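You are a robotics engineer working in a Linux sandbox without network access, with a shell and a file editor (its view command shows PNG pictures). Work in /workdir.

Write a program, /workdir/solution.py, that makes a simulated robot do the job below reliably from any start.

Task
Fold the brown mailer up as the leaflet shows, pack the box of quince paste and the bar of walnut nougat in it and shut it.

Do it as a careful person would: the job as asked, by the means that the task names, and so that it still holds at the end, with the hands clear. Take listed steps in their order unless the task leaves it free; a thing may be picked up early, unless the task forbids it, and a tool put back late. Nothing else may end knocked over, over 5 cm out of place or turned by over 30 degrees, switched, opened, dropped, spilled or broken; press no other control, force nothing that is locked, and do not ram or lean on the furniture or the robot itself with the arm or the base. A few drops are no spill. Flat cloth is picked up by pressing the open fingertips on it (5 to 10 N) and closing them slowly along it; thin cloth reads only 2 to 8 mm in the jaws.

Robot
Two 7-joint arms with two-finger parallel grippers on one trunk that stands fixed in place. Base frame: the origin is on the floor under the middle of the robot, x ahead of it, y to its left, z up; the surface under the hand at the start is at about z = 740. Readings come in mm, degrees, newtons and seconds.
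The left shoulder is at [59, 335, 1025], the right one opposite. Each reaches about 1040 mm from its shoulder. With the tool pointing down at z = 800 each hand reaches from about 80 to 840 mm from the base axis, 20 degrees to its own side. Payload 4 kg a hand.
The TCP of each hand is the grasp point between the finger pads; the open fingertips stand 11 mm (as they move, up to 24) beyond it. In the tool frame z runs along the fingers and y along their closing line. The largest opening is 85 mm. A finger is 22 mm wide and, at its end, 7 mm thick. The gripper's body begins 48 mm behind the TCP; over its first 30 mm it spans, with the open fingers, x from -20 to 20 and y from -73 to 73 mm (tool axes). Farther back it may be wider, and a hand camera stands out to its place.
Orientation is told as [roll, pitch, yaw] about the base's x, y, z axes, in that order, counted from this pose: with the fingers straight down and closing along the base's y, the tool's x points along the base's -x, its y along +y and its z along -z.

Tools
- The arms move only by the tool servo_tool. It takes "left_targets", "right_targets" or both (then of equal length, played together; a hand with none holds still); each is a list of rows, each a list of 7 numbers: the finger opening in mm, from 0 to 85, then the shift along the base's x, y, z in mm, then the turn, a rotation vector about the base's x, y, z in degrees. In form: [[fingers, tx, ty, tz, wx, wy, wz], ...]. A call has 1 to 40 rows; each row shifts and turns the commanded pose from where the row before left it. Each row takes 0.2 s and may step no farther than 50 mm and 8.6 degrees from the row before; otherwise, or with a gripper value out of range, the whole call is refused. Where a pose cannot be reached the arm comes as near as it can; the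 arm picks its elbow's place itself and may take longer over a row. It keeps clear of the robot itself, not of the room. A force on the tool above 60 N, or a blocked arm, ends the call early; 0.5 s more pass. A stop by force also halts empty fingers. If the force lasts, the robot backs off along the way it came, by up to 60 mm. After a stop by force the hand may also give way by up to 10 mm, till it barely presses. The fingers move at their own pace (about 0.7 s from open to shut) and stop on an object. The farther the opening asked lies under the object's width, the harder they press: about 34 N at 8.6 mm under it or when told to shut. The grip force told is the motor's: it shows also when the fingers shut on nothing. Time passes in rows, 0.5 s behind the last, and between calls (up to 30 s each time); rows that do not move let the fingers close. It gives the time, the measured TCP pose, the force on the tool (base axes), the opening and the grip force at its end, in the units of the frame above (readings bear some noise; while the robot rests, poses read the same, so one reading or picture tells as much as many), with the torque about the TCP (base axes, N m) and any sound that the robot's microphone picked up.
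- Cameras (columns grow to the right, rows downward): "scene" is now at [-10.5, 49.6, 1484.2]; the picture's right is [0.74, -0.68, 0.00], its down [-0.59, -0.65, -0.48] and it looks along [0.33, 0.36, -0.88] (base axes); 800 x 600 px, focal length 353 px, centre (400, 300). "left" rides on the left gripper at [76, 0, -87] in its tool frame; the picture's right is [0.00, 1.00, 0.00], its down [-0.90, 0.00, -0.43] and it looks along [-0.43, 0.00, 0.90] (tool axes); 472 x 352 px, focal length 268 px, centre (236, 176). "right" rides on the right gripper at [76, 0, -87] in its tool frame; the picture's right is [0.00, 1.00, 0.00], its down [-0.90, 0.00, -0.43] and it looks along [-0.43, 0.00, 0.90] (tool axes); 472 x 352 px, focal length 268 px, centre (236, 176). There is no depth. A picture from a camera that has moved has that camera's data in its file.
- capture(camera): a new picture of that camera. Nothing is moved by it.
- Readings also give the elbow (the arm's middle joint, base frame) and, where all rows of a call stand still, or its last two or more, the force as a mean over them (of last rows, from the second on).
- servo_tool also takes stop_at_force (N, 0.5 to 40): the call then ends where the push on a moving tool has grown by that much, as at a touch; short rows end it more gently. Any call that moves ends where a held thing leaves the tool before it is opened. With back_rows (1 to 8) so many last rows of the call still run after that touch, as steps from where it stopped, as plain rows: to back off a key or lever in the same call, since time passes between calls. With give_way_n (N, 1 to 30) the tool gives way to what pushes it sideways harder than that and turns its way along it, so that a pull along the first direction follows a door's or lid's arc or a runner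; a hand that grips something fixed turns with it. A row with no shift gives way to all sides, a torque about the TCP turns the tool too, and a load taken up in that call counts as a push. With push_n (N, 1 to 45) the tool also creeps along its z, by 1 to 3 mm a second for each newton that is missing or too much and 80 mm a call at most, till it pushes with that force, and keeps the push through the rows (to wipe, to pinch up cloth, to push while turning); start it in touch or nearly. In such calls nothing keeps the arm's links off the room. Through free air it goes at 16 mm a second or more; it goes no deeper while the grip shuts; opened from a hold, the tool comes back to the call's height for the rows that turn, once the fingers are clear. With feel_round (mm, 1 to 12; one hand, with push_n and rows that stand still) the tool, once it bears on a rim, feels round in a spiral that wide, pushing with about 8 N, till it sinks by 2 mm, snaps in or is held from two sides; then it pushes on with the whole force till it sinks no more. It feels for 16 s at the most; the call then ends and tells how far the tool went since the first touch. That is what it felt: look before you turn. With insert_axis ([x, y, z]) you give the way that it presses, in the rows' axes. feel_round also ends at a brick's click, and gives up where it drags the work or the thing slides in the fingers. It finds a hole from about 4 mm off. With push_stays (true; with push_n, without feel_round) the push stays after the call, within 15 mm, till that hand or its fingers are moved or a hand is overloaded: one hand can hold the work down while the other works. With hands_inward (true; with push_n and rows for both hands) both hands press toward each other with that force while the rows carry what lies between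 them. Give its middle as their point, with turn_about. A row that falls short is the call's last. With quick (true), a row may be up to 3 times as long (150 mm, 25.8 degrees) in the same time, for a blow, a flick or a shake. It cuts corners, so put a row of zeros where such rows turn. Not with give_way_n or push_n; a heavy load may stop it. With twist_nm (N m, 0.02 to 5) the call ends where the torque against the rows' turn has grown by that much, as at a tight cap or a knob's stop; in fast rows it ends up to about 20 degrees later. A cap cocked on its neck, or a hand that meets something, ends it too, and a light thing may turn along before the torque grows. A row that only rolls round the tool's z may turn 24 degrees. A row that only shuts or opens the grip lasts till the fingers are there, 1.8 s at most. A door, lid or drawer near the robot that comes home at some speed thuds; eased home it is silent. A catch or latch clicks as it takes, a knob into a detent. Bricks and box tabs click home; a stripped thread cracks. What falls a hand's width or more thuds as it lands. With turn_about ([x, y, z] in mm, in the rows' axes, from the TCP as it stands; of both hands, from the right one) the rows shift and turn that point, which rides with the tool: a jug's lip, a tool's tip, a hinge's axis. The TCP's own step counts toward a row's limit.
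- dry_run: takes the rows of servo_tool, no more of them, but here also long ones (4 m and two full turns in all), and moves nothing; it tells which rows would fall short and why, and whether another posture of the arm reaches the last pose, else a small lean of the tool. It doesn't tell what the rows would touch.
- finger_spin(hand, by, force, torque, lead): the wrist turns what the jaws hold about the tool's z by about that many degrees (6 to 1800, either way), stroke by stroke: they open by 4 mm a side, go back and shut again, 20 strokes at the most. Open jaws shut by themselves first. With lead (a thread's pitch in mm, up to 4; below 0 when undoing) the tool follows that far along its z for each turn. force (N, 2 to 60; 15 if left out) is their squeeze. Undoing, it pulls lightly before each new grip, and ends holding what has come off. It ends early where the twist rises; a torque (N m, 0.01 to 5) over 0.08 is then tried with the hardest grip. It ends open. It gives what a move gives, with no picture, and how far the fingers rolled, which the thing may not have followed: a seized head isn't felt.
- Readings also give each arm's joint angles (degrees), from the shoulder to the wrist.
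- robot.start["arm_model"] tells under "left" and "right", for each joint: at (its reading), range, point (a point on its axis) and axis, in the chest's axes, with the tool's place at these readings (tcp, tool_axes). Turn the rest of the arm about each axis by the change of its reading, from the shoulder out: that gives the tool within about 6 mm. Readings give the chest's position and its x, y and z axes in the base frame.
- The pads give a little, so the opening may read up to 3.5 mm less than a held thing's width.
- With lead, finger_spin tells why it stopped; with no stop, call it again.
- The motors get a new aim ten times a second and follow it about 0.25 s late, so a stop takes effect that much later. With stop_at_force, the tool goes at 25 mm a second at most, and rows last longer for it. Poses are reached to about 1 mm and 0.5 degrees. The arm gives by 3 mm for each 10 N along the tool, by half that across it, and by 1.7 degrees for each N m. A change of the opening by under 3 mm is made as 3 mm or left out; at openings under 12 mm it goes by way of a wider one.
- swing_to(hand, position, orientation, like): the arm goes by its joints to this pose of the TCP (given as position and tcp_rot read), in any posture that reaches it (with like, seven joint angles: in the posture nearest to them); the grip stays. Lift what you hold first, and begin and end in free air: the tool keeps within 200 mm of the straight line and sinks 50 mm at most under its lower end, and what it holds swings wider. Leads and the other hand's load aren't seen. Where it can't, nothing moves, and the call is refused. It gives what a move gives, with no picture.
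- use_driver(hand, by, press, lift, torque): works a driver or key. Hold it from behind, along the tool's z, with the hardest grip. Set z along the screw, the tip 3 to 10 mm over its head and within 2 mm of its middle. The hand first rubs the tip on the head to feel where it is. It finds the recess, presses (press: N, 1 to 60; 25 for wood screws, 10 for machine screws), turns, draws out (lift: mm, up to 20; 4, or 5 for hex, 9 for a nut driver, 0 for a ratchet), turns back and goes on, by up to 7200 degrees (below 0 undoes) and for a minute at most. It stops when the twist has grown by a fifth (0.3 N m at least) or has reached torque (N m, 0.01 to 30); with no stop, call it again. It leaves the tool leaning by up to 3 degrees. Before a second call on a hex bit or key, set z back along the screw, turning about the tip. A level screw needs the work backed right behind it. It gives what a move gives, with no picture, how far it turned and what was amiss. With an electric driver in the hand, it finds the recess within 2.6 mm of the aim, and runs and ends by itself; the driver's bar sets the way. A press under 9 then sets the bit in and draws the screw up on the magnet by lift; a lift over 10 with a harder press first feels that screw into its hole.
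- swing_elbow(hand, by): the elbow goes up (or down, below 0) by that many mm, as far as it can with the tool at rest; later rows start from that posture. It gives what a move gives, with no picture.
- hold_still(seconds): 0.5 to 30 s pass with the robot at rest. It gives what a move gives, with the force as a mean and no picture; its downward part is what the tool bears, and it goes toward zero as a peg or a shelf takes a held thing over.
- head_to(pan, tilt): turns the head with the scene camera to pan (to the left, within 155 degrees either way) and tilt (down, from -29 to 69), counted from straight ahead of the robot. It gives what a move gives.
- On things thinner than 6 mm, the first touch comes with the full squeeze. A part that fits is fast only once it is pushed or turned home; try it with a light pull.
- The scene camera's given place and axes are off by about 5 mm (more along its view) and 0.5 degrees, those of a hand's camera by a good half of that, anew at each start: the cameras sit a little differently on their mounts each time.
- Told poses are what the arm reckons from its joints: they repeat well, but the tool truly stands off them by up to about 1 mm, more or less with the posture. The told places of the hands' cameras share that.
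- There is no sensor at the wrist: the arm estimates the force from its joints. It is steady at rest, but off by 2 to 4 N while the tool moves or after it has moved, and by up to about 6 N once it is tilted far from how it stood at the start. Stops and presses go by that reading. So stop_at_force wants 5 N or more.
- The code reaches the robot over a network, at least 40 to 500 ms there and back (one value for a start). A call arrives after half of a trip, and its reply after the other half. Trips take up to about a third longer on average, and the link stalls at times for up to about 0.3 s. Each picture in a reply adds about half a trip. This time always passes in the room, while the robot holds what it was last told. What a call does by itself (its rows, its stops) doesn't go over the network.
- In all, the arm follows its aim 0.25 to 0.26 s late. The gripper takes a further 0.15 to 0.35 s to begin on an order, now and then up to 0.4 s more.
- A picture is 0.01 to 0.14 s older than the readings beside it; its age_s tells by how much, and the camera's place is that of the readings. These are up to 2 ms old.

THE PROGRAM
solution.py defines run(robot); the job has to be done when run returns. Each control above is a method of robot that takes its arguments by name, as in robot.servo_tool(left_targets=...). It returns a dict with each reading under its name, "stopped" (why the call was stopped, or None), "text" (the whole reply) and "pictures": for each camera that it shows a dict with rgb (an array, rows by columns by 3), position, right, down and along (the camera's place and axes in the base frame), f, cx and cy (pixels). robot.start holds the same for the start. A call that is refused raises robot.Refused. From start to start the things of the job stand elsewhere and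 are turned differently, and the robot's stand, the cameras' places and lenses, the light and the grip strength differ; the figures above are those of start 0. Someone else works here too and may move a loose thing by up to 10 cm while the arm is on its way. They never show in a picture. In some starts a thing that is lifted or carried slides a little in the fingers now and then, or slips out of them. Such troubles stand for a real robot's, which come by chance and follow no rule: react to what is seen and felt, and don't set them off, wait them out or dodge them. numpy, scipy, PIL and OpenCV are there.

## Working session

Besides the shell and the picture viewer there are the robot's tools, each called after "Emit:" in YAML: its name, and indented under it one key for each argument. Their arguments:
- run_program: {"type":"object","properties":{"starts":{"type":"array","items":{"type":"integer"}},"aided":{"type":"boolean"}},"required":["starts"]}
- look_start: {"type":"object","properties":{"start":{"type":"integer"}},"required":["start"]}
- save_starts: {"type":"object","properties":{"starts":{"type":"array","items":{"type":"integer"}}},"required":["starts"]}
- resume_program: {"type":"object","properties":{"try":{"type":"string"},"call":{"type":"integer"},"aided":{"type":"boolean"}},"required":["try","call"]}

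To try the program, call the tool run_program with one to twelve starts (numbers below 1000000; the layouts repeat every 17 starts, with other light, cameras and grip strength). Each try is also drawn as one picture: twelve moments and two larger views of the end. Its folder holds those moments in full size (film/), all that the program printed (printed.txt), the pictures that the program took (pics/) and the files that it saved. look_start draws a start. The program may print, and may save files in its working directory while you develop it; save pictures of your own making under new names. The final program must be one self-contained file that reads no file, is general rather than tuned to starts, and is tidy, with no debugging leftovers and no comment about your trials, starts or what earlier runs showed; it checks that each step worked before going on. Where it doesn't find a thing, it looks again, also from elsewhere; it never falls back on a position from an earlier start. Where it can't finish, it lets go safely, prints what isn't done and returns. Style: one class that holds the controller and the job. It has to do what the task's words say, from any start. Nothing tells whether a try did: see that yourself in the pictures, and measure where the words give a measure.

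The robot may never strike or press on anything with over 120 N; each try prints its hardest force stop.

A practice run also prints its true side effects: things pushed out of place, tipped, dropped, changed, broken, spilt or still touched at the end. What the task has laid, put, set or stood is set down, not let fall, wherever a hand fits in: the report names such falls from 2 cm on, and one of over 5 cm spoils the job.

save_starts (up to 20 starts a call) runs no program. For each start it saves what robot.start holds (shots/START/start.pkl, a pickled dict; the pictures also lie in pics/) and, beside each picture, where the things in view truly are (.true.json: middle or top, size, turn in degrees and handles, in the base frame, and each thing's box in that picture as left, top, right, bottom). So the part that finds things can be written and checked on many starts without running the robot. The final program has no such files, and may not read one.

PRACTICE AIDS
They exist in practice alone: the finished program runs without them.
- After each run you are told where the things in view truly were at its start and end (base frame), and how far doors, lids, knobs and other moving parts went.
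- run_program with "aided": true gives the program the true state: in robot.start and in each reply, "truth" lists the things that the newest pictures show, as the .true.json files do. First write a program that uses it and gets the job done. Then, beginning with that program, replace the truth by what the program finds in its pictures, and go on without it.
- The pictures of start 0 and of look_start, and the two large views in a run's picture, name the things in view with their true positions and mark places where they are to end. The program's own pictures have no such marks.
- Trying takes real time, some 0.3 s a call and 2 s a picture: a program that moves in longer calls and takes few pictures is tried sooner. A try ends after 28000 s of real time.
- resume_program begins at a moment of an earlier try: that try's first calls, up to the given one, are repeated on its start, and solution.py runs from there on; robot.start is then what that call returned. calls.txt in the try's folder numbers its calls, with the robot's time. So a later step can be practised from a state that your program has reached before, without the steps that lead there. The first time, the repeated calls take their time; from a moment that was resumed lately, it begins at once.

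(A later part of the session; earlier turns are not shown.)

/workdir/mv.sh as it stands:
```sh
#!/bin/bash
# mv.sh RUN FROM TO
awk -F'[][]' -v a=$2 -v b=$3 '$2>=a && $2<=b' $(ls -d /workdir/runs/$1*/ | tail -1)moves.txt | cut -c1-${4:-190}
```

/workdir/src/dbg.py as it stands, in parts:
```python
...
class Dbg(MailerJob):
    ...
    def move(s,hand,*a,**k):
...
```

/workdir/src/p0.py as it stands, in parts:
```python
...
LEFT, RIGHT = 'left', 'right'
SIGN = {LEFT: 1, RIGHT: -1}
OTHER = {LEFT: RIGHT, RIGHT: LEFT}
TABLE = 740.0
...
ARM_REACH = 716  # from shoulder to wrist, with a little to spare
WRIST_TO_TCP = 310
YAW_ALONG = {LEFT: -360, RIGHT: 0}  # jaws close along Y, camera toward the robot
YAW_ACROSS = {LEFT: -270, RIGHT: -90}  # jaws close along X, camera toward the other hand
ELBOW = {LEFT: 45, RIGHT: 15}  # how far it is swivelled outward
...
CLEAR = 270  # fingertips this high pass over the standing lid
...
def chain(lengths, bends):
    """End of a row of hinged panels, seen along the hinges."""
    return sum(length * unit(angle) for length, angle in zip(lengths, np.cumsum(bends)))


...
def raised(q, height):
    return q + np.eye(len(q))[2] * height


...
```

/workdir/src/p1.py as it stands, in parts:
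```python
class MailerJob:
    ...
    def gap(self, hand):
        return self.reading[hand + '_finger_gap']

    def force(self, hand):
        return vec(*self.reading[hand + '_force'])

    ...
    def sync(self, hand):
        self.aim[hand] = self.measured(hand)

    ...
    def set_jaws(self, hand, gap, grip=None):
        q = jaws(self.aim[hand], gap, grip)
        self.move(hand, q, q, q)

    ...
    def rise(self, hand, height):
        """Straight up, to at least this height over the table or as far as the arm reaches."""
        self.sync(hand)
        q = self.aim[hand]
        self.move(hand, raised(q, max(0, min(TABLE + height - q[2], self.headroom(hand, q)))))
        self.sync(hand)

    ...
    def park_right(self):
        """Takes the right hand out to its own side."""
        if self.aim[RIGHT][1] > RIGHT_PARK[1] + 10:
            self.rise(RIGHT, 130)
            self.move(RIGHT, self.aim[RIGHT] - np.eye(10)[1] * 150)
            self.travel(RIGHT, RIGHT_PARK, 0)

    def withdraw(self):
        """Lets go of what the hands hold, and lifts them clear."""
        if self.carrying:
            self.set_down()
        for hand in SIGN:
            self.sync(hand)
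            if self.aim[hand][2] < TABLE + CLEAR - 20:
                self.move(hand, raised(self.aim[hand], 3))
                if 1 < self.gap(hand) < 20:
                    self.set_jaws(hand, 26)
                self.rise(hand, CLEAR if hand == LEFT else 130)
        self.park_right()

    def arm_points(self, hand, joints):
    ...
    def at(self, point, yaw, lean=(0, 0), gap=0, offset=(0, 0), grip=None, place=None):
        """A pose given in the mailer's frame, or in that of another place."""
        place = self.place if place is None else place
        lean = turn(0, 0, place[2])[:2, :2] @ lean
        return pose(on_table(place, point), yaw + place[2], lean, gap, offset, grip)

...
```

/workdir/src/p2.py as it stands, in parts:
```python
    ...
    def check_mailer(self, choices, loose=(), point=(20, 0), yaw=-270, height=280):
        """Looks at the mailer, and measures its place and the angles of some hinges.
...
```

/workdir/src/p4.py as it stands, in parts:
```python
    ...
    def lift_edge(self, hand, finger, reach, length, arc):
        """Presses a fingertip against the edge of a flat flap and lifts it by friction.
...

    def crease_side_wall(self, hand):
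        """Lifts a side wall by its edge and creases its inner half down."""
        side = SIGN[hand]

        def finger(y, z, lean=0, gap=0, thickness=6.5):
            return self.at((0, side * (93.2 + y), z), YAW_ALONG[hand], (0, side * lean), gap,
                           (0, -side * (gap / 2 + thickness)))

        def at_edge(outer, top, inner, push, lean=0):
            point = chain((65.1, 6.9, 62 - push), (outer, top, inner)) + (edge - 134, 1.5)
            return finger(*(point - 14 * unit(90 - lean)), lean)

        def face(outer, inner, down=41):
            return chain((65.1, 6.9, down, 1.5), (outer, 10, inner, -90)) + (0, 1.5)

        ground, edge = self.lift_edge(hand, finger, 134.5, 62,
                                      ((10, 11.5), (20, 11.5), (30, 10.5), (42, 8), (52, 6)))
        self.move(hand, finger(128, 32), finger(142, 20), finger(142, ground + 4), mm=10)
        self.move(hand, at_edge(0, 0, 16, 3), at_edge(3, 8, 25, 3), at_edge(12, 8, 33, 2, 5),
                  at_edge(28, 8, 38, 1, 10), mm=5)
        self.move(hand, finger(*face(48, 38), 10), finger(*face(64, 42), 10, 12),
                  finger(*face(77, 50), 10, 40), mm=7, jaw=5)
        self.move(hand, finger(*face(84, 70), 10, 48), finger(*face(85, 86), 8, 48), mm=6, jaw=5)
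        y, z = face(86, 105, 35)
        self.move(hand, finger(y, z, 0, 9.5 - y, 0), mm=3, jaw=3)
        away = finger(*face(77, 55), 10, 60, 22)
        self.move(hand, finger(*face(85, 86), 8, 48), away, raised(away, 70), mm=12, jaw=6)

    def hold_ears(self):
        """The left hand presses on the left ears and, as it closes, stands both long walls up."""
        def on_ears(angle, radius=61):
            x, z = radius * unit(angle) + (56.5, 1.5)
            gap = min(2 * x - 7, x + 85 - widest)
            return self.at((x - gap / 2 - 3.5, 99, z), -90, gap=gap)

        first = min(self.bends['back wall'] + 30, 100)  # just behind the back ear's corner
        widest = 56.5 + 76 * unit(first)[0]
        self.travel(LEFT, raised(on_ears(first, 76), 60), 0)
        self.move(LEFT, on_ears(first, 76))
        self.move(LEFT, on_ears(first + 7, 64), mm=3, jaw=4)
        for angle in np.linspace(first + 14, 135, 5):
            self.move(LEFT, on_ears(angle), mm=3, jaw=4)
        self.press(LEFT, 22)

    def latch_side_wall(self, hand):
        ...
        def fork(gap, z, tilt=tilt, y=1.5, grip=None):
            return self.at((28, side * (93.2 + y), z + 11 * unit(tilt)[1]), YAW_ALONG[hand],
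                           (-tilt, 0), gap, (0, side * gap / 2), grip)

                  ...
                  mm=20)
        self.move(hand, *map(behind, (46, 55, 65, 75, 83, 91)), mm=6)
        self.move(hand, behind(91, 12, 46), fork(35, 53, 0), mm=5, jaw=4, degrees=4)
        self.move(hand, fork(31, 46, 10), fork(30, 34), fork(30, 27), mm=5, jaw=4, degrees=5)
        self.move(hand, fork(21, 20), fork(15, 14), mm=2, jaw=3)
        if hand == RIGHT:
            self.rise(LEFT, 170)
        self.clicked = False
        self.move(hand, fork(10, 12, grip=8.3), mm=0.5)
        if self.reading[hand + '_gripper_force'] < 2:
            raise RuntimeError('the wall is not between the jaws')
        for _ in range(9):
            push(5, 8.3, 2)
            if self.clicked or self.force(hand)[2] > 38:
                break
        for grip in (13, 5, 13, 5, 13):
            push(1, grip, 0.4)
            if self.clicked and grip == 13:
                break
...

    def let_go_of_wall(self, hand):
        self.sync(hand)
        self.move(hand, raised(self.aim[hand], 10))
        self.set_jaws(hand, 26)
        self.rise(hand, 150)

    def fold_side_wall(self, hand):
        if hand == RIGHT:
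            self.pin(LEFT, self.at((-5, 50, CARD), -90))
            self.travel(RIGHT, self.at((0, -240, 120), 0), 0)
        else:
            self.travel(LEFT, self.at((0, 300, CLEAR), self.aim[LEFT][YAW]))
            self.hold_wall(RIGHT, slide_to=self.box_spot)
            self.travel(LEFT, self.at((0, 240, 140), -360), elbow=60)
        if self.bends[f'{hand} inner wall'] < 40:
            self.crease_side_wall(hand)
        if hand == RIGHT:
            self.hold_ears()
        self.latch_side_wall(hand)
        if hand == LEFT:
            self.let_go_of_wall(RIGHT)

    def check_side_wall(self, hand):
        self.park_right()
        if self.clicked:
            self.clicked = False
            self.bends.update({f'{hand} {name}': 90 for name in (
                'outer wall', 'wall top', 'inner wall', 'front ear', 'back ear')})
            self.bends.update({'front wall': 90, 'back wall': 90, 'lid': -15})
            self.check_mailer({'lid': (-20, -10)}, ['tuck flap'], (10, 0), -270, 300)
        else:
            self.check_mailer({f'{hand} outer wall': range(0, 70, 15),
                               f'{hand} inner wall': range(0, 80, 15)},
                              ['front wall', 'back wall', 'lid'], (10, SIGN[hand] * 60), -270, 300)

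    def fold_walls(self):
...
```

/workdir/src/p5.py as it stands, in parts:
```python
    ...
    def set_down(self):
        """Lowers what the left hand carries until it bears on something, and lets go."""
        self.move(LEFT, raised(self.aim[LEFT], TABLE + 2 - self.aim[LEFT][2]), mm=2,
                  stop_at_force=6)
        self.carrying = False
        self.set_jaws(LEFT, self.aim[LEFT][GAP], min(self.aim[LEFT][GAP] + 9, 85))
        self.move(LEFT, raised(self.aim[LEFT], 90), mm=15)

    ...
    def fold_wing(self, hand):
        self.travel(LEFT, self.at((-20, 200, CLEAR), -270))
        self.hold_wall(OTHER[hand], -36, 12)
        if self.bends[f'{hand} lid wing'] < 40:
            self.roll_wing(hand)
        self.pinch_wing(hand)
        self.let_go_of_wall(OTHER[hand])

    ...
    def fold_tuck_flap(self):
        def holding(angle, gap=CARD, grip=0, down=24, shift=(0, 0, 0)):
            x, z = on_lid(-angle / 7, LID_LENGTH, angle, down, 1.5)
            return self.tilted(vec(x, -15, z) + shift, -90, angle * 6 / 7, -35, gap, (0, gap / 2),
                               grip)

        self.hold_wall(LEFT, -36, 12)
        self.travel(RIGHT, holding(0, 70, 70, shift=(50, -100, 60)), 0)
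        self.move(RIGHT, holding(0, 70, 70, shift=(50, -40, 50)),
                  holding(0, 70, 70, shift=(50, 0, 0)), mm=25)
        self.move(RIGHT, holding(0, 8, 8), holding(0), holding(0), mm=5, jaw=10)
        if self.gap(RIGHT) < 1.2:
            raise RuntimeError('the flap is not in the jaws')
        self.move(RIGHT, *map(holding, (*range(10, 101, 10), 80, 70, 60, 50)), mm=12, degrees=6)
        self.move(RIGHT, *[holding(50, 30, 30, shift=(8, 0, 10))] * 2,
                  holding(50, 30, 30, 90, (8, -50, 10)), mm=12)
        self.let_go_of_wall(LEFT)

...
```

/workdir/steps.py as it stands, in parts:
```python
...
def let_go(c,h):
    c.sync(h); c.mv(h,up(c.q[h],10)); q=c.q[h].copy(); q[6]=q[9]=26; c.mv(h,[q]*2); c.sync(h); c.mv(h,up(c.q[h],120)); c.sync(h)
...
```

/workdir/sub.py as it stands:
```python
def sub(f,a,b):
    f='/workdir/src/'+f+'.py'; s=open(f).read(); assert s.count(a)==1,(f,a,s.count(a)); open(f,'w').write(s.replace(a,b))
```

```bash
cd /workdir && python - <<'E'
from sub import sub
s=open('src/p4.py').read()
a=s.index("    def crease_side_wall"); b=s.index("    def hold_ears")
s=s[:a]+'''    def crease_side_wall(self, hand):
        """Lifts a side wall by its edge, pushes it upright and creases its inner half down."""
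        side, edge = SIGN[hand], 134.5

        def finger(y, z, lean=0, gap=0, thickness=6.5):
            return self.at((0, side * (93.2 + y), z), YAW_ALONG[hand], (0, side * lean), gap,
                           (0, -side * (gap / 2 + thickness)))

        def face(outer, inner, along=28):
            return chain((65.1, 6.9, along, 1.5), (outer, 10, inner, -90)) + (0, 1.5)

        if self.bends[f'{hand} inner wall'] < 10:
            edge = self.lift_edge(hand, finger, edge, 62,
                                  ((10, 11.5), (20, 11.5), (30, 10.5), (42, 8), (52, 6)))[1]
            self.bends[f'{hand} inner wall'] = 50
            self.move(hand, finger(128, 32), finger(142, 20), mm=10)
        self.move(hand, finger(142, 20), finger(142, 4), mm=15)
        self.move(hand, finger(edge - 5, 4), finger(edge - 14.5, 27), finger(104, 36, 20),
                  finger(88, 40, 30), finger(*face(10, 65), 30), mm=5, degrees=5)
        self.move(hand, finger(*face(25, 62), 30), finger(*face(45, 60), 25),
                  finger(*face(65, 60), 15, 12), finger(*face(80, 60, 31), 10, 34), mm=7, jaw=5)
        self.move(hand, finger(*face(85, 68, 37), 10, 44), finger(*face(85, 86, 38), 8, 45),
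                  mm=6, jaw=5)
        y, z = face(86, 105, 35)
        self.move(hand, finger(y, z, 0, 9.5 - y, 0), mm=3, jaw=3)
        away = finger(*face(77, 55, 41), 10, 60, 22)
        self.move(hand, finger(*face(85, 86, 41), 8, 48), away, raised(away, 70), mm=12, jaw=6)

'''+s[b:]
open('src/p4.py','w').write(s)
sub('p4',"""        self.move(hand, fork(10, 12, grip=8.3), mm=0.5)
        if self.reading[hand + '_gripper_force'] < 2:
""","""        self.move(hand, *[fork(10, 12, grip=8.3)] * 4, mm=0.5)
        if self.gap(hand) < 11 and self.reading[hand + '_gripper_force'] < 2:
""")
sub('p4',"""        if self.bends[f'{hand} inner wall'] < 40:
            self.crease_side_wall(hand)
""","""        self.crease_side_wall(hand)
""")
sub('p4',"""            self.check_mailer({f'{hand} outer wall': range(0, 70, 15),
                               f'{hand} inner wall': range(0, 80, 15)},
                              ['front wall', 'back wall', 'lid'], (10, SIGN[hand] * 60), -270, 300)
""","""            self.check_mailer({f'{hand} outer wall': range(0, 81, 10)},
                              ['front wall', 'back wall', 'lid'], (10, SIGN[hand] * 60), -270, 300)
""")
sub('p4',"""    def let_go_of_wall(self, hand):
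        self.sync(hand)
        self.move(hand, raised(self.aim[hand], 10))
        self.set_jaws(hand, 26)
        self.rise(hand, 150)

""","")
sub('p4',"self.let_go_of_wall(RIGHT)","self.let_go(RIGHT, 26)")
sub('p5',"self.let_go_of_wall(OTHER[hand])","self.let_go(OTHER[hand], 26)")
sub('p5',"self.let_go_of_wall(LEFT)","self.let_go(LEFT, 26)")
sub('p1',"""    def withdraw(self):
        \"\"\"Lets go of what the hands hold, and lifts them clear.\"\"\"
        if self.carrying:
            self.set_down()
        for hand in SIGN:
            self.sync(hand)
            if self.aim[hand][2] < TABLE + CLEAR - 20:
                self.move(hand, raised(self.aim[hand], 3))
                if 1 < self.gap(hand) < 20:
                    self.set_jaws(hand, 26)
                self.rise(hand, CLEAR if hand == LEFT else 130)
        self.park_right()
""","""    def let_go(self, hand, gap):
        \"\"\"Eases off a push, opens the jaws if they hold something, and lifts the hand.\"\"\"
        self.sync(hand)
        self.move(hand, raised(self.aim[hand], max(0, self.force(hand)[2]) / ARM_STIFFNESS))
        if 1 < self.gap(hand) < gap:
            self.set_jaws(hand, gap)
        self.rise(hand, 150)

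    def withdraw(self):
        \"\"\"Takes both hands off the work, whatever they were doing.\"\"\"
        if self.carrying:
            self.set_down()
        for hand in SIGN:
            self.let_go(hand, 60)
        self.rise(LEFT, CLEAR)
        self.park_right()
""")
sub('p0',"WRIST_TO_TCP = 310\n","WRIST_TO_TCP = 310\nARM_STIFFNESS = 1.5  # N per mm, pressing down\n")
E
./mk all
```

```text
(no output)
```

Emit:
run_program:
  starts: [4,3]
  aided: true

```text
start 4: the program ran to its end; ended at 1209 s after 460 calls; force stops 0; side effects: gift tray was pushed out of place; picture: runs/095_start4/film.png
truly, at the start (base frame, mm): brown mailer middle [404.0, 585.0, 741.0], turned -81.0 degrees; box of quince paste middle [480.0, 243.0, 753.0], turned -135.0 degrees; brown mailer inside top [408.0, 585.0, 743.0], turned -81.0 degrees; bar of walnut nougat middle [402.0, 147.0, 753.0], turned -124.0 degrees; brown mailer right outer wall middle [424.0, 460.0, 741.0], turned to -0.0 degrees (shut 90.0, open 0.0); brown mailer right wall top middle [430.0, 425.0, 741.0], turned to 0.0 degrees (shut 90.0, open 0.0); brown mailer right inner wall middle [435.0, 390.0, 741.0], turned to 0.0 degrees (shut 90.0, open 0.0); brown mailer right back ear middle [509.0, 485.0, 741.0], turned to 0.0 degrees (shut 90.0, open 0.0); brown mailer right front ear middle [336.0, 457.0, 741.0], turned to -0.0 degrees (shut 90.0, open 0.0); brown mailer back wall middle [492.0, 599.0, 741.0], turned to -0.0 degrees (shut 90.0, open 0.0); brown mailer front wall middle [317.0, 571.0, 741.0], turned to 0.0 degrees (shut 90.0, open 0.0); brown mailer right lid wing middle [595.0, 508.0, 741.0], turned to 0.0 degrees (shut 90.0, open 0.0); walnut sweets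 tray middle [437.0, 190.0, 746.0], turned 141.0 degrees; brown mailer lid middle [578.0, 613.0, 741.0], turned to -0.0 degrees (shut 90.0, open 0.0); brown mailer left outer wall middle [384.0, 709.0, 741.0], turned to -0.0 degrees (shut 90.0, open 0.0); brown mailer left back ear middle [472.0, 712.0, 741.0], turned to 0.0 degrees (shut 90.0, open 0.0)
truly, at the end (base frame, mm): brown mailer middle [539.0, 247.0, 741.0], turned -89.0 degrees; bar of walnut nougat middle [513.0, 222.0, 752.0], turned 90.0 degrees; brown mailer tuck flap middle [477.0, 246.0, 866.0], turned to 43.0 degrees (shut 90.0, open 0.0); brown mailer lid middle [550.0, 247.0, 838.0], turned to 53.6 degrees (shut 90.0, open 0.0); brown mailer right lid wing middle [537.0, 166.0, 819.0], turned to 93.4 degrees (shut 90.0, open 0.0); brown mailer left lid wing middle [535.0, 328.0, 819.0], turned to 92.3 degrees (shut 90.0, open 0.0); brown mailer right wall top middle [540.0, 156.0, 807.0], turned to 90.4 degrees (shut 90.0, open 0.0); brown mailer left wall top middle [539.0, 337.0, 807.0], turned to 88.7 degrees (shut 90.0, open 0.0); brown mailer back wall middle [595.0, 247.0, 774.0], turned to 91.0 degrees (shut 90.0, open 0.0); brown mailer front wall middle [483.0, 246.0, 774.0], turned to 90.8 degrees (shut 90.0, open 0.0); brown mailer right outer wall middle [540.0, 153.0, 774.0], turned to 89.6 degrees (shut 90.0, open 0.0); brown mailer left outer wall middle [538.0, 340.0, 774.0], turned to 89.6 degrees (shut 90.0, open 0.0); walnut sweets tray middle [438.0, 10.0, 746.0], turned 90.0 degrees
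truly, parts that move: brown mailer right outer wall turns from 90 (shut) to 0 (open) degrees: -0 at the start, -0 to 98.3 on the way, 89.6 at the end; brown mailer right wall top turns from 90 (shut) to 0 (open) degrees: 0 at the start, 0 to 93.5 on the way, 90.4 at the end; brown mailer right inner wall turns from 90 (shut) to 0 (open) degrees: 0 at the start, 0 to 121.8 on the way, 89 at the end; brown mailer right back ear turns from 90 (shut) to 0 (open) degrees: 0 at the start, -17.5 to 153.1 on the way, 89.5 at the end; brown mailer right front ear turns from 90 (shut) to 0 (open) degrees: -0 at the start, -35.3 to 156.7 on the way, 89.5 at the end; brown mailer back wall turns from 90 (shut) to 0 (open) degrees: -0 at the start, -0 to 143.6 on the way, 91 at the end; brown mailer front wall turns from 90 (shut) to 0 (open) degrees: 0 at the start, 0 to 149.7 on the way, 90.8 at the end; brown mailer right lid wing turns from 90 (shut) to 0 (open) degrees: 0 at the start, -0.4 to 172 on the way, 93.4 at the end
[11] spots | d(2,2,-0) (250.0,-74.0,403.0,245.0,0.0)
[46] calibrated | d(0.1,1.1,0.0) (0.5,-4.0,-0.0,-0.3,0.1,0.3)
[68] check | d(0.7,0.2,0.0) F79 lfe-19 SEEN F80 lfe-15
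[103] check | d(-0.7,-0.4,0.5) B67 F79 L-16 T1 SEEN B67 L-14 F80 T-1
[124] check | d(0.1,-1.0,-0.5) B60 F73 lbe79 lfe81 L-18 SEEN lbe79 lfe77 F75 B61 L-16
[145] check | d(-0.4,2.0,0.2) B60 F71 rbe78 rfe79 L-19 SEEN rbe77 rfe76 F73 B61 L-19
[198] check | d(-0.1,0.8,0.7) L-20 T1 SEEN L-19 T2
[243] check | d(-3.4,1.8,0.5) L-20 T1 SEEN L-21 T2
[263] quince paste err(1.4,0.3,-1.4) at(6,-230,13) tilt0
[276] check | d(-2.7,1.5,-0.5) L-20 SEEN L-21
[276] quince paste err(1.0,1.1,-0.0) at(25,8,12) tilt0
[279] walnut nougat err(-1.1,-0.3,-0.4) at(-119,-229,13) tilt0
[281] walnut nougat err(-0.8,0.4,-0.3) at(-119,-229,13) tilt0
[294] check | d(-1.8,0.5,0.2) L-22 SEEN L-23
[294] quince paste err(-0.4,1.7,1.0) at(28,8,12) tilt0
[294] walnut nougat err(0.3,7.1,0.4) at(-25,-22,12) tilt0
[325] check | d(2.5,0.7,-0.5) L-15 lW93 T-1 SEEN lW93 L-17 T5
[355] check | d(0.6,0.4,0.5) L-14 rW94 T-1 SEEN rW93 L-16 T6
[375] check | d(-1.1,1.4,0.7) L-10 T46 SEEN T46 L-9
[401] check | d(4.5,0.2,0.4) L51 T39 SEEN L49 T50
[401] RETRY shut the lid
[428] check | d(5.4,0.5,0.7) L53 T41 SEEN L52 T49
[428] RETRY shut the lid
[455] check | d(3.6,0.9,0.6) L54 T43 SEEN L53 T50
Giving up: could not shut the lid. Not done: shut the mailer, put the tray back.

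start 3: the program ran to its end; ended at 454 s after 144 calls; force stops 2, the hardest at 128 N; side effects: gift tray was pushed out of place; picture: runs/095_start3/film.png
truly, at the start (base frame, mm): brown mailer middle [519.0, 579.0, 741.0], turned -136.0 degrees; box of quince paste middle [590.0, 233.0, 753.0], turned -72.0 degrees; brown mailer inside top [522.0, 576.0, 743.0], turned -136.0 degrees; bar of walnut nougat middle [641.0, 120.0, 753.0], turned -61.0 degrees; brown mailer back wall middle [580.0, 514.0, 741.0], turned to -0.0 degrees (shut 90.0, open 0.0); brown mailer right outer wall middle [428.0, 492.0, 741.0], turned to -0.0 degrees (shut 90.0, open 0.0); brown mailer front wall middle [458.0, 643.0, 741.0], turned to 0.0 degrees (shut 90.0, open 0.0); brown mailer right back ear middle [496.0, 436.0, 741.0], turned to 0.0 degrees (shut 90.0, open 0.0); brown mailer right front ear middle [375.0, 563.0, 741.0], turned to -0.0 degrees (shut 90.0, open 0.0); brown mailer right wall top middle [402.0, 467.0, 741.0], turned to 0.0 degrees (shut 90.0, open 0.0); brown mailer right inner wall middle [376.0, 443.0, 741.0], turned to 0.0 degrees (shut 90.0, open 0.0); brown mailer left outer wall middle [610.0, 666.0, 741.0], turned to -0.0 degrees (shut 90.0, open 0.0); brown mailer left back ear middle [663.0, 595.0, 741.0], turned to 0.0 degrees (shut 90.0, open 0.0); brown mailer lid middle [641.0, 451.0, 741.0], turned to -0.0 degrees (shut 90.0, open 0.0); brown mailer left front ear middle [542.0, 722.0, 741.0], turned to -0.0 degrees (shut 90.0, open 0.0); brown mailer right lid wing middle [564.0, 378.0, 741.0], turned to 0.0 degrees (shut 90.0, open 0.0)
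truly, at the end (base frame, mm): brown mailer middle [461.0, 258.0, 744.0], turned -94.0 degrees; box of quince paste middle [741.0, 8.0, 753.0], turned -6.0 degrees; brown mailer inside top [465.0, 258.0, 745.0], turned -94.0 degrees; bar of walnut nougat middle [865.0, 9.0, 753.0], turned 5.0 degrees; brown mailer front wall middle [399.0, 262.0, 778.0], turned to 77.6 degrees (shut 90.0, open 0.0); brown mailer tuck flap middle [714.0, 242.0, 785.0], turned to 1.3 degrees (shut 90.0, open 0.0); brown mailer right front ear middle [386.0, 148.0, 776.0], turned to -13.3 degrees (shut 90.0, open 0.0); brown mailer left front ear middle [400.0, 377.0, 776.0], turned to -13.3 degrees (shut 90.0, open 0.0); brown mailer back wall middle [550.0, 252.0, 743.0], turned to 4.7 degrees (shut 90.0, open 0.0); brown mailer right outer wall middle [453.0, 132.0, 744.0], turned to 0.0 degrees (shut 90.0, open 0.0); brown mailer left outer wall middle [469.0, 384.0, 744.0], turned to 0.0 degrees (shut 90.0, open 0.0); brown mailer lid middle [634.0, 247.0, 760.0], turned to 14.2 degrees (shut 90.0, open 0.0); brown mailer right wall top middle [450.0, 97.0, 744.0], turned to -0.0 degrees (shut 90.0, open 0.0); brown mailer right back ear middle [541.0, 138.0, 743.0], turned to 0.1 degrees (shut 90.0, open 0.0); brown mailer left back ear middle [555.0, 367.0, 743.0], turned to 0.1 degrees (shut 90.0, open 0.0); brown mailer left wall top middle [471.0, 420.0, 744.0], turned to -0.0 degrees (shut 90.0, open 0.0)
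truly, parts that move: brown mailer back wall turns from 90 (shut) to 0 (open) degrees: -0 at the start, -0 to 24 on the way, 4.7 at the end; brown mailer right outer wall turns from 90 (shut) to 0 (open) degrees: -0 at the start, -0 to -0 on the way, 0 at the end; brown mailer front wall turns from 90 (shut) to 0 (open) degrees: 0 at the start, 0 to 148.2 on the way, 77.6 at the end; brown mailer right back ear turns from 90 (shut) to 0 (open) degrees: 0 at the start, 0 to 0.1 on the way, 0.1 at the end; brown mailer right front ear turns from 90 (shut) to 0 (open) degrees: -0 at the start, -29.6 to -0 on the way, -13.3 at the end; brown mailer right wall top turns from 90 (shut) to 0 (open) degrees: 0 at the start, 0 to 0 on the way, -0 at the end; brown mailer right inner wall turns from 90 (shut) to 0 (open) degrees: 0 at the start, 0 to 0 on the way, 0 at the end; brown mailer left outer wall turns from 90 (shut) to 0 (open) degrees: -0 at the start, -0 to 0.1 on the way, 0 at the end
[11] spots | d(1,3,-0) (298.0,-74.0,451.0,245.0,0.0)
[72] calibrated | d(-0.0,0.8,0.4) (-1.0,-3.4,2.5,-0.2,0.1,0.2)
[94] check | d(-0.3,-0.4,-0.3) F78 lfe-13 SEEN F80 lfe-12
[111] fold_back_wall:890 l(276.3,39.0,208.0) F(2,-1,0) g70.5/0.0 | d(-0,-2,-0) B6 rfe-13 lfe-13 !!Noneleft hand out of reach, approached as far as the arm can: row 2 (row 2: joint 7 at its end (1 is at the shoulder); short by 3.0 mm and 3.0 degrees)
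A try to fold the back wall broke off: the left hand did not end at [699. 352. 940.]
[124] check | d(1.1,-0.6,-0.4) B6 F78 L15 SEEN B13 L-6 F83 T5
[124] RETRY fold the back wall
[136] slipped | d(0,-1,-0) F78 rfe-13 lfe-13 L27
[137] lift_edge:819 l(297.2,-7.9,101.8) F(1,0,0) g0.0/29.9 | d(0,-1,-0) B5 F78 rfe-13 lfe-13 L14 !!stopped in row 4 (right hand): the force on the tool passed its limit at 128 N (the readin
A try to fold the back wall broke off: stopped in row 4 (right hand): the force on the tool passed its limit at 128 N (the readings are from after the stop) (hand on the other arm); the commanded pose is now the measured one
[140] let_go:344 r(-20.5,-9.0,4.6) F(0,-1,1) g0.0/26.9 | d(0,-1,-0) B5 F78 rfe-13 lfe-13 L14 !!stopped in row 1 (left hand): the arm was blocked (arm near the other arm); the commanded 
Giving up: stopped in row 1 (left hand): the arm was blocked (arm near the other arm); the commanded pose is now the measured one. Not done: fold up the walls, pack the sweets, shut the mailer, put the tray back.
[144] let_go:347 r(-20.3,-8.7,50.7) F(-0,-0,0) g0.0/29.7 | d(1,-1,-0) B5 F78 rfe-13 lfe-13 L14 !!Noneright hand out of reach, approached as far as the arm can: row 2 (row 2: the arm would meet the other arm; short by 27.0 mm and 0.0 degrees)
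```

```bash
cd /workdir; ./mv.sh 095_start3 94 144 230 | sed -E 's/ [lr]fe-?[0-9]+//g'
```

```text
[94] check | d(-0.3,-0.4,-0.3) F78 SEEN F80
[94] ---- fold the back wall
[95] fold_back_wall:878 l(28.5,18.9,270.9) F(1,-0,0) g84.8/0.0 | d(-0,-0,-0)
[96] swing l(251.3,-9.9,233.7) F(-0,1,1) g84.8/0.1 | d(-0,-0,-0) (-1,63,-60,26,53,102,162)
[97] fold_back_wall:878 l(251.4,-10.1,219.2) F(0,1,1) g0.0/29.4 | d(-0,-0,-0) 
[98] swing r(-21.0,-9.5,249.0) F(2,0,-1) g0.0/29.8 | d(-0,-0,-0)(59,55,-14,27,23,94,112)
[99] pin:800 r(-22.4,-10.2,16.2) F(2,-1,-0) g0.0/29.5 | d(-0,-0,-0)
[100] pin:801 r(-23.0,-10.7,6.1) F(1,-1,1) g0.0/30.3 | d(-0,-0,-0)
[101] pin:803 r(-19.8,-6.6,3.9) F(-8,-11,32) g0.0/27.0 | d(3,3,-0)
[102] fold_back_wall:880 l(296.6,-10.6,90.7) F(-0,-0,2) g0.0/29.5 | d(-1,-1,-0)
[103] lift_edge:819 l(299.9,-10.8,9.7) F(0,0,1) g0.0/29.5 | d(-1,-1,-0)
[104] lift_edge:821 l(300.3,-11.2,-0.2) F(0,-1,5) g0.0/29.6 | d(-1,-1,-0)
[105] lift_edge:825 l(289.4,-10.5,-0.1) F(16,-2,1) g0.0/26.7 | d(-1,-1,-0)
[105] edge | d(-1,-1,-0)(-0.2,232.9,7.4)
[106] lift_edge:830 l(253.5,-10.2,105.0) F(7,-0,5) g0.0/26.6 | d(-1,-1,-0) L34 T10
[107] fold_back_wall:884 l(297.2,-10.5,2.2) F(2,-0,2) g0.0/29.8 | d(-0,-1,-0) L12
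[108] fold_back_wall:885 l(187.8,-9.6,168.5) F(2,1,1) g0.0/26.8 | d(-0,-1,-0) B24 L40 T4
[109] fold_back_wall:887 l(277.4,-4.8,201.5) F(1,0,2) g0.0/29.4 | d(-0,-1,-0) B6
[110] swing l(284.5,30.9,200.8) F(2,-0,0) g0.0/29.6 | d(-0,-3,-0) B6(7,70,-52,4,51,108,169)
[111] fold_back_wall:890 l(276.3,39.0,208.0) F(2,-1,0) g70.5/0.0 | d(-0,-2,-0) B6 !!Noneleft hand out of reach, approached as far as the arm can: row 2 (row 2: joint 7 at its end (1 is at the shoulder); short by 3.0 
[112] let_go:344 l(276.4,39.1,207.8) F(2,-2,0) g70.5/0.0 | d(-0,-2,-0) B6
[113] let_go:347 l(276.4,39.1,207.8) F(2,-2,0) g70.5/0.1 | d(-0,-2,-0) B6
[114] let_go:344 r(-21.2,-9.3,4.7) F(2,1,1) g0.0/26.4 | d(-0,-3,-0) B6
[115] let_go:347 r(-20.6,-8.3,149.5) F(-0,-0,-0) g0.0/29.6 | d(1,-3,-0) B6 L15
[116] withdraw:355 l(276.4,39.1,207.8) F(1,-2,0) g70.5/0.0 | d(1,-3,-0) B6 L15
[117] park_right:337 r(-20.7,-8.4,149.7) F(-0,-0,-0) g0.0/29.8 | d(1,-3,-0) B6 L15
[118] park_right:338 r(-12.0,-159.3,150.1) F(0,-0,0) g0.0/29.8 | d(1,-3,-0) B6 L15
[119] park_right:339 r(-12.1,-158.6,310.2) F(1,0,0) g0.0/29.7 | d(1,-3,-0) B6 L15
[120] swing r(-78.2,-743.9,309.8) F(1,-1,1) g0.0/29.6 | d(1,-3,-0) B6 L15(-103,11,-85,100,11,80,126)
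[121] park_right:339 r(-79.1,-744.0,310.0) F(-0,1,2) g0.0/29.6 | d(1,-3,-0) B6 L15
[122] swing l(39.9,24.4,295.0) F(1,0,0) g70.5/0.0 | d(1,-3,-0) B6 L15(-34,33,-70,82,31,86,-121)
[123] look:578 l(39.4,25.3,299.7) F(1,-0,1) g85.2/0.0 | d(1,-3,-0) B6 L15
[124] check | d(1.1,-0.6,-0.4) B6 F78 L15 SEEN B13 L-6 F83 T5
[124] ---- fold the back wall
[125] swing l(251.8,-10.1,233.3) F(1,-0,1) g85.2/0.1 | d(1,-1,-0) B6 F78 L15(-0,64,-62,24,54,103,162)
[126] fold_back_wall:878 l(250.8,-10.3,220.2) F(1,-1,2) g0.0/29.7 | d(1,-1,-0) B6 F78 L15
[127] swing r(-21.8,-10.0,243.8) F(1,-2,1) g0.0/29.7 | d(1,-1,-0) B6 F78 L15(59,56,-14,27,23,94,112)
[128] pin:800 r(-21.7,-9.2,17.0) F(1,-1,1) g0.0/29.8 | d(1,-1,-0) B6 F78 L15
[129] pin:801 r(-22.6,-10.1,5.8) F(1,0,0) g0.0/29.7 | d(0,-1,-0) B6 F78
[130] pin:803 r(-18.9,-5.6,4.2) F(-9,-10,35) g0.0/26.9 | d(3,2,-0) B6 F78
[131] fold_back_wall:880 l(297.5,-9.2,90.3) F(1,-1,1) g0.0/29.8 | d(-1,-2,-0) B6 F78 L15
[132] lift_edge:819 l(300.0,-9.8,9.9) F(1,-1,0) g0.0/30.1 | d(0,-2,-0) B6 F78 L15
[133] lift_edge:821 l(300.2,-10.2,-0.3) F(0,-1,6) g0.0/29.4 | d(0,-2,-0) B6 F78 L15
[134] lift_edge:825 l(283.7,-9.7,-0.2) F(8,-1,4) g0.0/29.7 | d(0,-1,-0) F78 L20
[135] lift_edge:825 l(280.8,-9.5,3.8) F(16,0,7) g0.0/26.7 | d(0,-1,-0) F78 L24
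[135] edge | d(0,-1,-0) F78 L24(-0.3,227.5,4.8)
[136] lift_edge:830 l(244.6,-9.4,101.8) F(3,-2,1) g0.0/27.0 | d(0,-1,-0) F78 L27
[136] slipped | d(0,-1,-0) F78 L27
[137] lift_edge:819 l(297.2,-7.9,101.8) F(1,0,0) g0.0/29.9 | d(0,-1,-0) B5 F78 L14 !!stopped in row 4 (right hand): the force on the tool passed its limit at 128 N (the readin
[138] let_go:344 l(297.0,-8.6,102.4) F(1,-0,0) g0.0/29.8 | d(0,-1,-0) B5 F78 L14
[139] let_go:347 l(297.0,-8.4,102.4) F(1,-0,0) g0.0/29.6 | d(0,-1,-0) B5 F78 L14
[140] let_go:344 r(-20.5,-9.0,4.6) F(0,-1,1) g0.0/26.9 | d(0,-1,-0) B5 F78 L14 !!stopped in row 1 (left hand): the arm was blocked (arm near the other arm); the commanded 
[141] let_go:344 l(297.0,-8.4,102.3) F(1,-0,0) g0.0/29.7 | d(0,-1,-0) B5 F78 L14
[142] let_go:347 l(297.0,-8.4,102.3) F(1,-0,0) g0.0/30.3 | d(0,-1,-0) B5 F78 L14
[143] let_go:344 r(-20.5,-9.1,4.7) F(-0,-1,1) g0.0/29.6 | d(0,-1,-0) B5 F78 L14
[144] let_go:347 r(-20.3,-8.7,50.7) F(-0,-0,0) g0.0/29.7 | d(1,-1,-0) B5 F78 L14 !!Noneright hand out of reach, approached as far as the arm can: row 2 (row 2: the arm would meet the other arm; short by 27.0 mm and 0
[144] ---- end
```

```bash
cd /workdir && ./mv.sh 095_start4 355 402 170 | grep -v "park\|look"; ./mv.sh 095_start4 156 166 150 | sed -E 's/ l[fb]e-?[0-9]+//g'; ./mv.sh 095_start4 210 218 150
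```

```text
[355] check | d(0.6,0.4,0.5) L-14 rW94 T-1 SEEN rW93 L-16 T6
[355] ---- fold the tuck flap
[356] swing l(-38.1,90.2,302.0) F(0,1,0) g84.8/0.0 | d(1,0,1) (-61,32,-94,100,40,75,139)
[357] hold_wall:1044 l(-36.8,89.8,109.8) F(1,1,0) g30.0/0.1 | d(1,0,1) 
[358] hold_wall:1045 l(-36.3,88.8,30.8) F(1,-0,3) g30.0/0.0 | d(1,0,1) 
[359] hold_wall:1046 l(-36.2,89.7,30.8) F(2,1,2) g9.7/43.4 | d(-0,0,1) 
[360] hold_wall:1052 l(-36.0,89.6,30.7) F(-7,4,28) g9.7/43.6 | d(-0,0,1) 
[361] fold_tuck_flap:1264 r(108.6,-113.8,260.5) F(3,2,2) g70.8/0.1 | d(-0,-0,-0) 
[362] fold_tuck_flap:1265 r(109.5,-14.8,199.5) F(1,1,2) g70.8/0.0 | d(-0,-0,-0) 
[363] fold_tuck_flap:1267 r(60.0,-14.9,199.6) F(1,-1,1) g2.7/38.7 | d(1,-0,1) 
[364] fold_tuck_flap:1270 r(56.0,-15.2,193.9) F(4,-2,2) g2.7/39.1 | d(2,-0,1) L-7 T50
[365] fold_tuck_flap:1271 r(19.0,-64.8,251.2) F(2,0,2) g30.0/0.0 | d(2,-0,-0) L-9 T46
[366] let_go:344 l(-34.2,90.8,37.9) F(1,-0,-1) g9.7/43.6 | d(3,2,1) L-9 T46
[367] let_go:346 l(-34.1,89.8,38.7) F(1,-1,1) g26.5/0.0 | d(2,1,1) L-10 T46
[368] let_go:347 l(-34.8,89.6,150.1) F(2,-2,-1) g26.5/0.1 | d(2,1,1) L-10 T46
[373] swing l(60.2,-24.9,286.6) F(0,1,1) g26.5/0.0 | d(2,1,1) L-10 T46(-15,40,-60,65,34,91,52)
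[375] check | d(-1.1,1.4,0.7) L-10 T46 SEEN T46 L-9
[375] ---- shut the lid
[376] shut_lid:1292 r(-5.7,-161.8,129.5) F(1,-1,3) g0.0/35.0 | d(-1,1,1) 
[377] shut_lid:1293 r(-5.3,-92.1,76.2) F(2,-1,2) g0.0/35.1 | d(-1,1,1) 
[378] shut_lid:1294 r(-5.1,-93.2,56.4) F(1,-2,4) g0.0/33.8 | d(-1,3,1) 
[379] shut_lid:1295 l(62.1,-0.1,269.2) F(2,1,2) g60.1/0.0 | d(-1,4,-0) 
[380] shut_lid:1296 l(62.0,0.4,209.0) F(-0,1,2) g60.1/0.1 | d(-1,4,-0) 
[381] shut_lid:1302 l(42.9,0.5,199.2) F(1,1,2) g60.1/0.0 | d(-1,4,-0) L-4 T48
[382] shut_lid:1302 l(-3.2,0.5,181.7) F(2,-1,4) g60.1/0.0 | d(-1,4,-0) L16 T59
[383] shut_lid:1302 l(-27.7,-0.1,159.2) F(1,0,2) g60.1/0.3 | d(-1,4,-0) L33 T62
[384] shut_lid:1302 l(-39.7,-0.1,137.2) F(-0,0,6) g60.5/1.0 | d(3,5,1) L44 T71
[385] shut_lid:1302 l(-41.3,-0.1,115.6) F(-1,-2,4) g54.4/0.7 | d(16,6,1) L57 T66
[386] shut_lid:1302 l(-34.9,-0.2,104.5) F(-0,-0,3) g50.4/0.4 | d(27,6,-0) L62 T64
[387] shut_lid:1302 l(-39.0,-1.0,91.6) F(1,-1,3) g47.2/0.7 | d(30,6,-0) L67 T63
[388] shut_lid:1302 l(-43.3,-0.3,81.4) F(1,-3,2) g47.2/0.6 | d(31,6,-0) L71 T61
[389] shut_lid:1302 l(-48.1,0.6,70.6) F(2,0,3) g47.2/0.5 | d(32,6,-0) L77 T51
[390] shut_lid:1302 l(-8.1,-0.0,94.0) F(4,1,2) g60.1/0.4 | d(31,6,-0) L74
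[391] shut_lid:1302 l(-11.6,-0.3,85.2) F(2,-1,2) g60.1/0.9 | d(31,6,-0) L80
[392] shut_lid:1302 l(-11.9,-0.4,75.5) F(1,-1,2) g60.1/0.5 | d(31,6,-0) L86
[393] shut_lid:1304 l(-7.8,-0.7,72.9) F(0,0,5) g60.5/0.0 | d(31,6,-0) L87 T34 !!stopped in row 4 (left hand): the force on the tool changed by as much as was asked; the c
[394] shut_lid:1305 l(-7.9,-0.5,168.4) F(1,-1,1) g60.1/0.0 | d(31,6,-0) L51 T39
[399] swing l(20.4,0.7,271.7) F(2,-1,1) g60.1/0.0 | d(31,6,-0) L51 T39(-24,38,-65,78,34,85,-40)
[401] check | d(4.5,0.2,0.4) L51 T39 SEEN L49 T50
[401] ---- shut the lid
[402] shut_lid:1292 r(-5.2,-161.5,129.9) F(2,-1,2) g0.0/35.5 | d(5,0,0) T39
[156] lift_edge:830 r(1.3,-205.0,46.8) F(0,-8,9) g0.0/31.6 | d(-1,2,0) rfe79 rT10 rI37
[157] crease_side_wall:967 r(-0.4,-235.1,19.5) F(1,2,2) g0.0/31.3 | d(-1,2,0) rfe79 rI14
[158] crease_side_wall:968 r(-0.6,-235.3,3.9) F(1,2,0) g0.0/31.4 | d(-1,2,0) rfe79 rI14
[159] crease_side_wall:969 r(0.0,-169.0,42.8) F(1,-3,2) g0.0/31.1 | d(-1,2,0) rfe79 rO18 rT15 rI41
[160] crease_side_wall:971 r(-0.0,-78.7,89.3) F(0,1,1) g34.4/0.1 | d(-1,2,0) rbe94 rfe96 rO92 rT7 rI26
[161] crease_side_wall:973 r(-0.1,-58.7,77.3) F(-1,-1,5) g44.7/0.6 | d(-1,2,0) F70 rbe106 rfe115 rO98 rT26 rI43
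[162] crease_side_wall:976 r(-0.1,-60.7,67.2) F(1,2,7) g39.7/1.5 | d(-1,2,0) F68 rbe110 rfe116 rO98 rT50 rI43
[163] crease_side_wall:978 r(0.2,-77.6,168.3) F(1,2,-0) g60.5/0.0 | d(-1,2,0) F68 rfe79 rO52 rT23 rI21
[164] hold_ears:989 l(8.1,99.1,121.7) F(-0,2,1) g85.3/0.0 | d(-1,2,0) rfe79 rO52 rT23 rI21
[165] hold_ears:990 l(9.0,98.6,65.1) F(2,1,9) g86.3/3.6 | d(-1,2,0) B64 F69 rT23 rI21
[166] hold_ears:991 l(7.1,98.4,53.8) F(1,-0,13) g79.2/4.3 | d(-1,2,0) B83 F85 rT23 rI21 L-26
[210] lift_edge:825 l(0.5,226.5,-0.4) F(3,16,5) g0.0/22.3 | d(-0,1,0) 
[210] edge | d(-0,1,0) (-0.3,133.3,10.3)
[211] lift_edge:830 l(-0.4,204.9,47.7) F(0,9,9) g0.0/22.7 | d(-0,1,1) lT11 lI38
[212] crease_side_wall:967 l(0.2,235.1,20.6) F(0,-1,2) g0.0/23.2 | d(-0,1,1) lI15
[213] crease_side_wall:968 l(-0.2,234.9,5.0) F(-1,1,2) g0.0/23.1 | d(-0,1,1) lI15
[214] crease_side_wall:969 l(0.2,168.4,44.4) F(1,4,2) g0.0/23.6 | d(-0,1,1) lfe80 lO14 rT92 lT16 lI53
[215] crease_side_wall:971 l(0.4,77.9,90.4) F(0,1,2) g34.4/0.0 | d(1,1,0) lbe90 lfe90 lO90 rT92 lT8 lI33
[216] crease_side_wall:973 l(0.9,59.1,74.8) F(1,2,4) g44.3/0.2 | d(1,1,0) lbe90 lfe90 lO90 rT92 lT21 lI68
[217] crease_side_wall:976 l(0.4,62.9,63.0) F(-1,0,4) g38.9/0.0 | d(1,1,0) lbe90 lfe90 lO90 rT92 lT20 lI90
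[218] crease_side_wall:978 l(0.6,76.1,168.9) F(2,-2,0) g60.5/0.1 | d(1,1,0) B87 rT92 lT8 lI44
```

```bash
cd /workdir && ./mv.sh 095_start4 172 190 150 | sed -E 's/ [lr][fb]e-?[0-9]+//g'; ./mv.sh 095_start4 219 235 150 | sed -E 's/ [lr][fb]e-?[0-9]+//g'; grep -h spots runs/0[89]*/printed.txt | sed 's/.*) (/(/' | sort | uniq -c
```

```text
[172] hold_ears:993 l(0.8,99.4,46.3) F(2,1,11) g20.4/0.1 | d(-3,2,0) B90 F91 rT23 rI21
[173] hold_ears:994 l(0.6,99.1,44.6) F(-1,4,20) g20.8/0.4 | d(-3,2,0) B92 F92 rT23 rI21
[174] latch_side_wall:1015 r(28.2,-136.5,30.7) F(1,-0,4) g56.5/0.0 | d(-3,2,0) B92 rO63 rT25 rI22
[175] latch_side_wall:1017 r(28.3,-94.0,54.0) F(1,3,4) g56.7/0.4 | d(-3,2,0) rO90 rT46 rI38
[177] latch_side_wall:1018 r(28.9,-94.7,54.8) F(0,2,5) g32.8/1.3 | d(-3,2,0) B92 rO90 rT44 rI80
[177] latch_side_wall:1018 r(28.9,-94.7,54.8) F(0,2,5) g32.8/1.3 | d(-3,2,0) B92 rO90 rT44 rI80
[178] latch_side_wall:1019 r(28.6,-94.9,33.8) F(3,1,3) g29.6/1.2 | d(-3,2,0) B91 rO90 rT50 rI104
[179] latch_side_wall:1020 r(28.6,-93.7,21.2) F(3,2,4) g14.1/1.0 | d(-3,2,0) B91 rO90 rT52 rI122
[180] latch_side_wall:1022 l(-0.7,99.4,161.8) F(2,-0,1) g18.9/0.1 | d(-3,2,0) B91 F86 rO90 rT52 rI122
[181] latch_side_wall:1024 r(28.7,-93.2,20.2) F(2,2,5) g9.2/17.6 | d(-3,2,1) B91 F86 rO90 rT59 rI120
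[182] latch_side_wall:1028 r(28.8,-93.0,20.1) F(-1,-1,14) g9.2/17.5 | d(-3,2,1) B91 F86 rO90 rT60 rI120
[183] latch_side_wall:1028 r(28.9,-92.7,20.0) F(-2,-3,22) g9.7/17.8 | d(-3,2,1) B91 F86 rO90 rT60 rI119
[184] latch_side_wall:1028 r(29.2,-92.7,19.8) F(-2,-2,30) g9.7/17.5 | d(-3,2,1) B91 F86 rO90 rT61 rI118
[185] latch_side_wall:1028 r(29.2,-93.2,18.0) F(-1,-2,34) g9.7/19.8 | d(-3,2,1) B91 F86 rO90 rT77 rI103
[186] latch_side_wall:1028 r(29.3,-93.0,17.5) F(-1,-2,40) g10.1/19.4 | d(-3,2,1) B91 F88 rO90 rT81 rI99 heard: click, click
[187] latch_side_wall:1032 r(27.2,-92.0,15.0) F(-3,-1,40) g13.2/1.7 | d(-4,1,1) B91 F88 rO90 rT94 rI87
[188] latch_side_wall:1036 r(28.3,-105.0,31.5) F(4,1,2) g30.0/0.2 | d(-4,-0,1) B91 F88 rO90 rT92 rI87
[189] latch_side_wall:1037 r(28.3,-104.7,130.2) F(2,0,2) g30.0/0.1 | d(-4,-0,1) B91 rO90 rT92 rI87
[190] park_right:337 r(28.4,-104.6,129.7) F(2,1,2) g30.0/0.1 | d(-4,-0,1) B91 rO90 rT92 rI87
[219] latch_side_wall:1015 l(28.9,135.9,31.9) F(1,2,3) g56.7/0.5 | d(1,1,0) lO57 rT92 lT11 lI60
[220] latch_side_wall:1017 l(29.1,93.9,54.3) F(1,3,1) g56.7/1.1 | d(1,1,0) B87 lO90 rT92 lT14 lI72
[221] latch_side_wall:1018 l(29.2,95.6,54.1) F(3,2,2) g34.0/2.1 | d(1,1,0) B87 lO90 rT92 lT18 lI105
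[222] latch_side_wall:1019 l(28.9,95.3,35.7) F(2,3,5) g29.6/2.8 | d(1,1,0) B87 lO90 rT92 lT16 lI134
[223] latch_side_wall:1020 l(29.5,94.6,26.1) F(0,2,10) g16.0/7.0 | d(1,1,0) B87 lO90 rT92 lT44 lI126
[224] latch_side_wall:1024 l(29.1,95.6,22.7) F(1,2,8) g9.2/17.4 | d(1,1,0) B88 lO90 rT92 lT59 lI120
[225] latch_side_wall:1028 l(29.2,95.6,22.6) F(-2,1,18) g9.2/17.7 | d(1,1,0) B88 lO90 rT92 lT60 lI120
[226] latch_side_wall:1028 l(29.7,95.7,20.6) F(-1,-0,24) g9.2/17.2 | d(1,1,0) B88 lO90 rT92 lT61 lI119
[227] latch_side_wall:1028 l(29.5,95.7,19.3) F(-1,1,31) g9.2/18.2 | d(1,1,0) B88 lO90 rT92 lT69 lI111
[228] latch_side_wall:1028 l(29.6,95.7,17.8) F(-0,1,37) g9.7/18.5 | d(1,1,0) lO90 rT92 lT82 lI99 heard: click, click
[229] latch_side_wall:1032 l(27.5,94.3,14.8) F(-0,0,38) g12.4/0.4 | d(1,1,0) lO90 rT92 lT94 lI87
[230] latch_side_wall:1036 l(28.6,104.8,31.3) F(2,-2,-1) g29.6/0.2 | d(1,1,0) lO90 rT92 lT92 lI87
[231] latch_side_wall:1037 l(28.5,104.7,130.9) F(2,-0,0) g29.6/0.0 | d(1,1,0) rT92 lT92 lI87
[232] let_go:344 r(-0.3,-90.6,28.8) F(1,2,5) g9.7/43.8 | d(-0,-0,0) rT93 lT92 lI87
[233] let_go:346 r(-1.2,-92.1,26.3) F(1,2,2) g26.0/0.1 | d(-1,-0,1) lT92 lI87
[234] let_go:347 r(-0.7,-92.6,148.6) F(0,2,1) g26.0/0.1 | d(-1,-0,1) lO90 lT92 lI87
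[235] park_right:337 r(-1.4,-91.5,150.6) F(1,2,1) g26.5/0.0 | d(-1,-0,1) lO90 lT92 lI87
      1 (224.8,-65.6,377.8,245.0,0.0)
      4 (250.0,-74.0,403.0,245.0,0.0)
      1 (252.9,-73.5,405.9,245.0,0.0)
      1 (253.2,-72.6,406.2,245.0,0.0)
      2 (298.0,-70.0,451.0,245.0,0.0)
      2 (298.0,-74.0,451.0,245.0,0.0)
```

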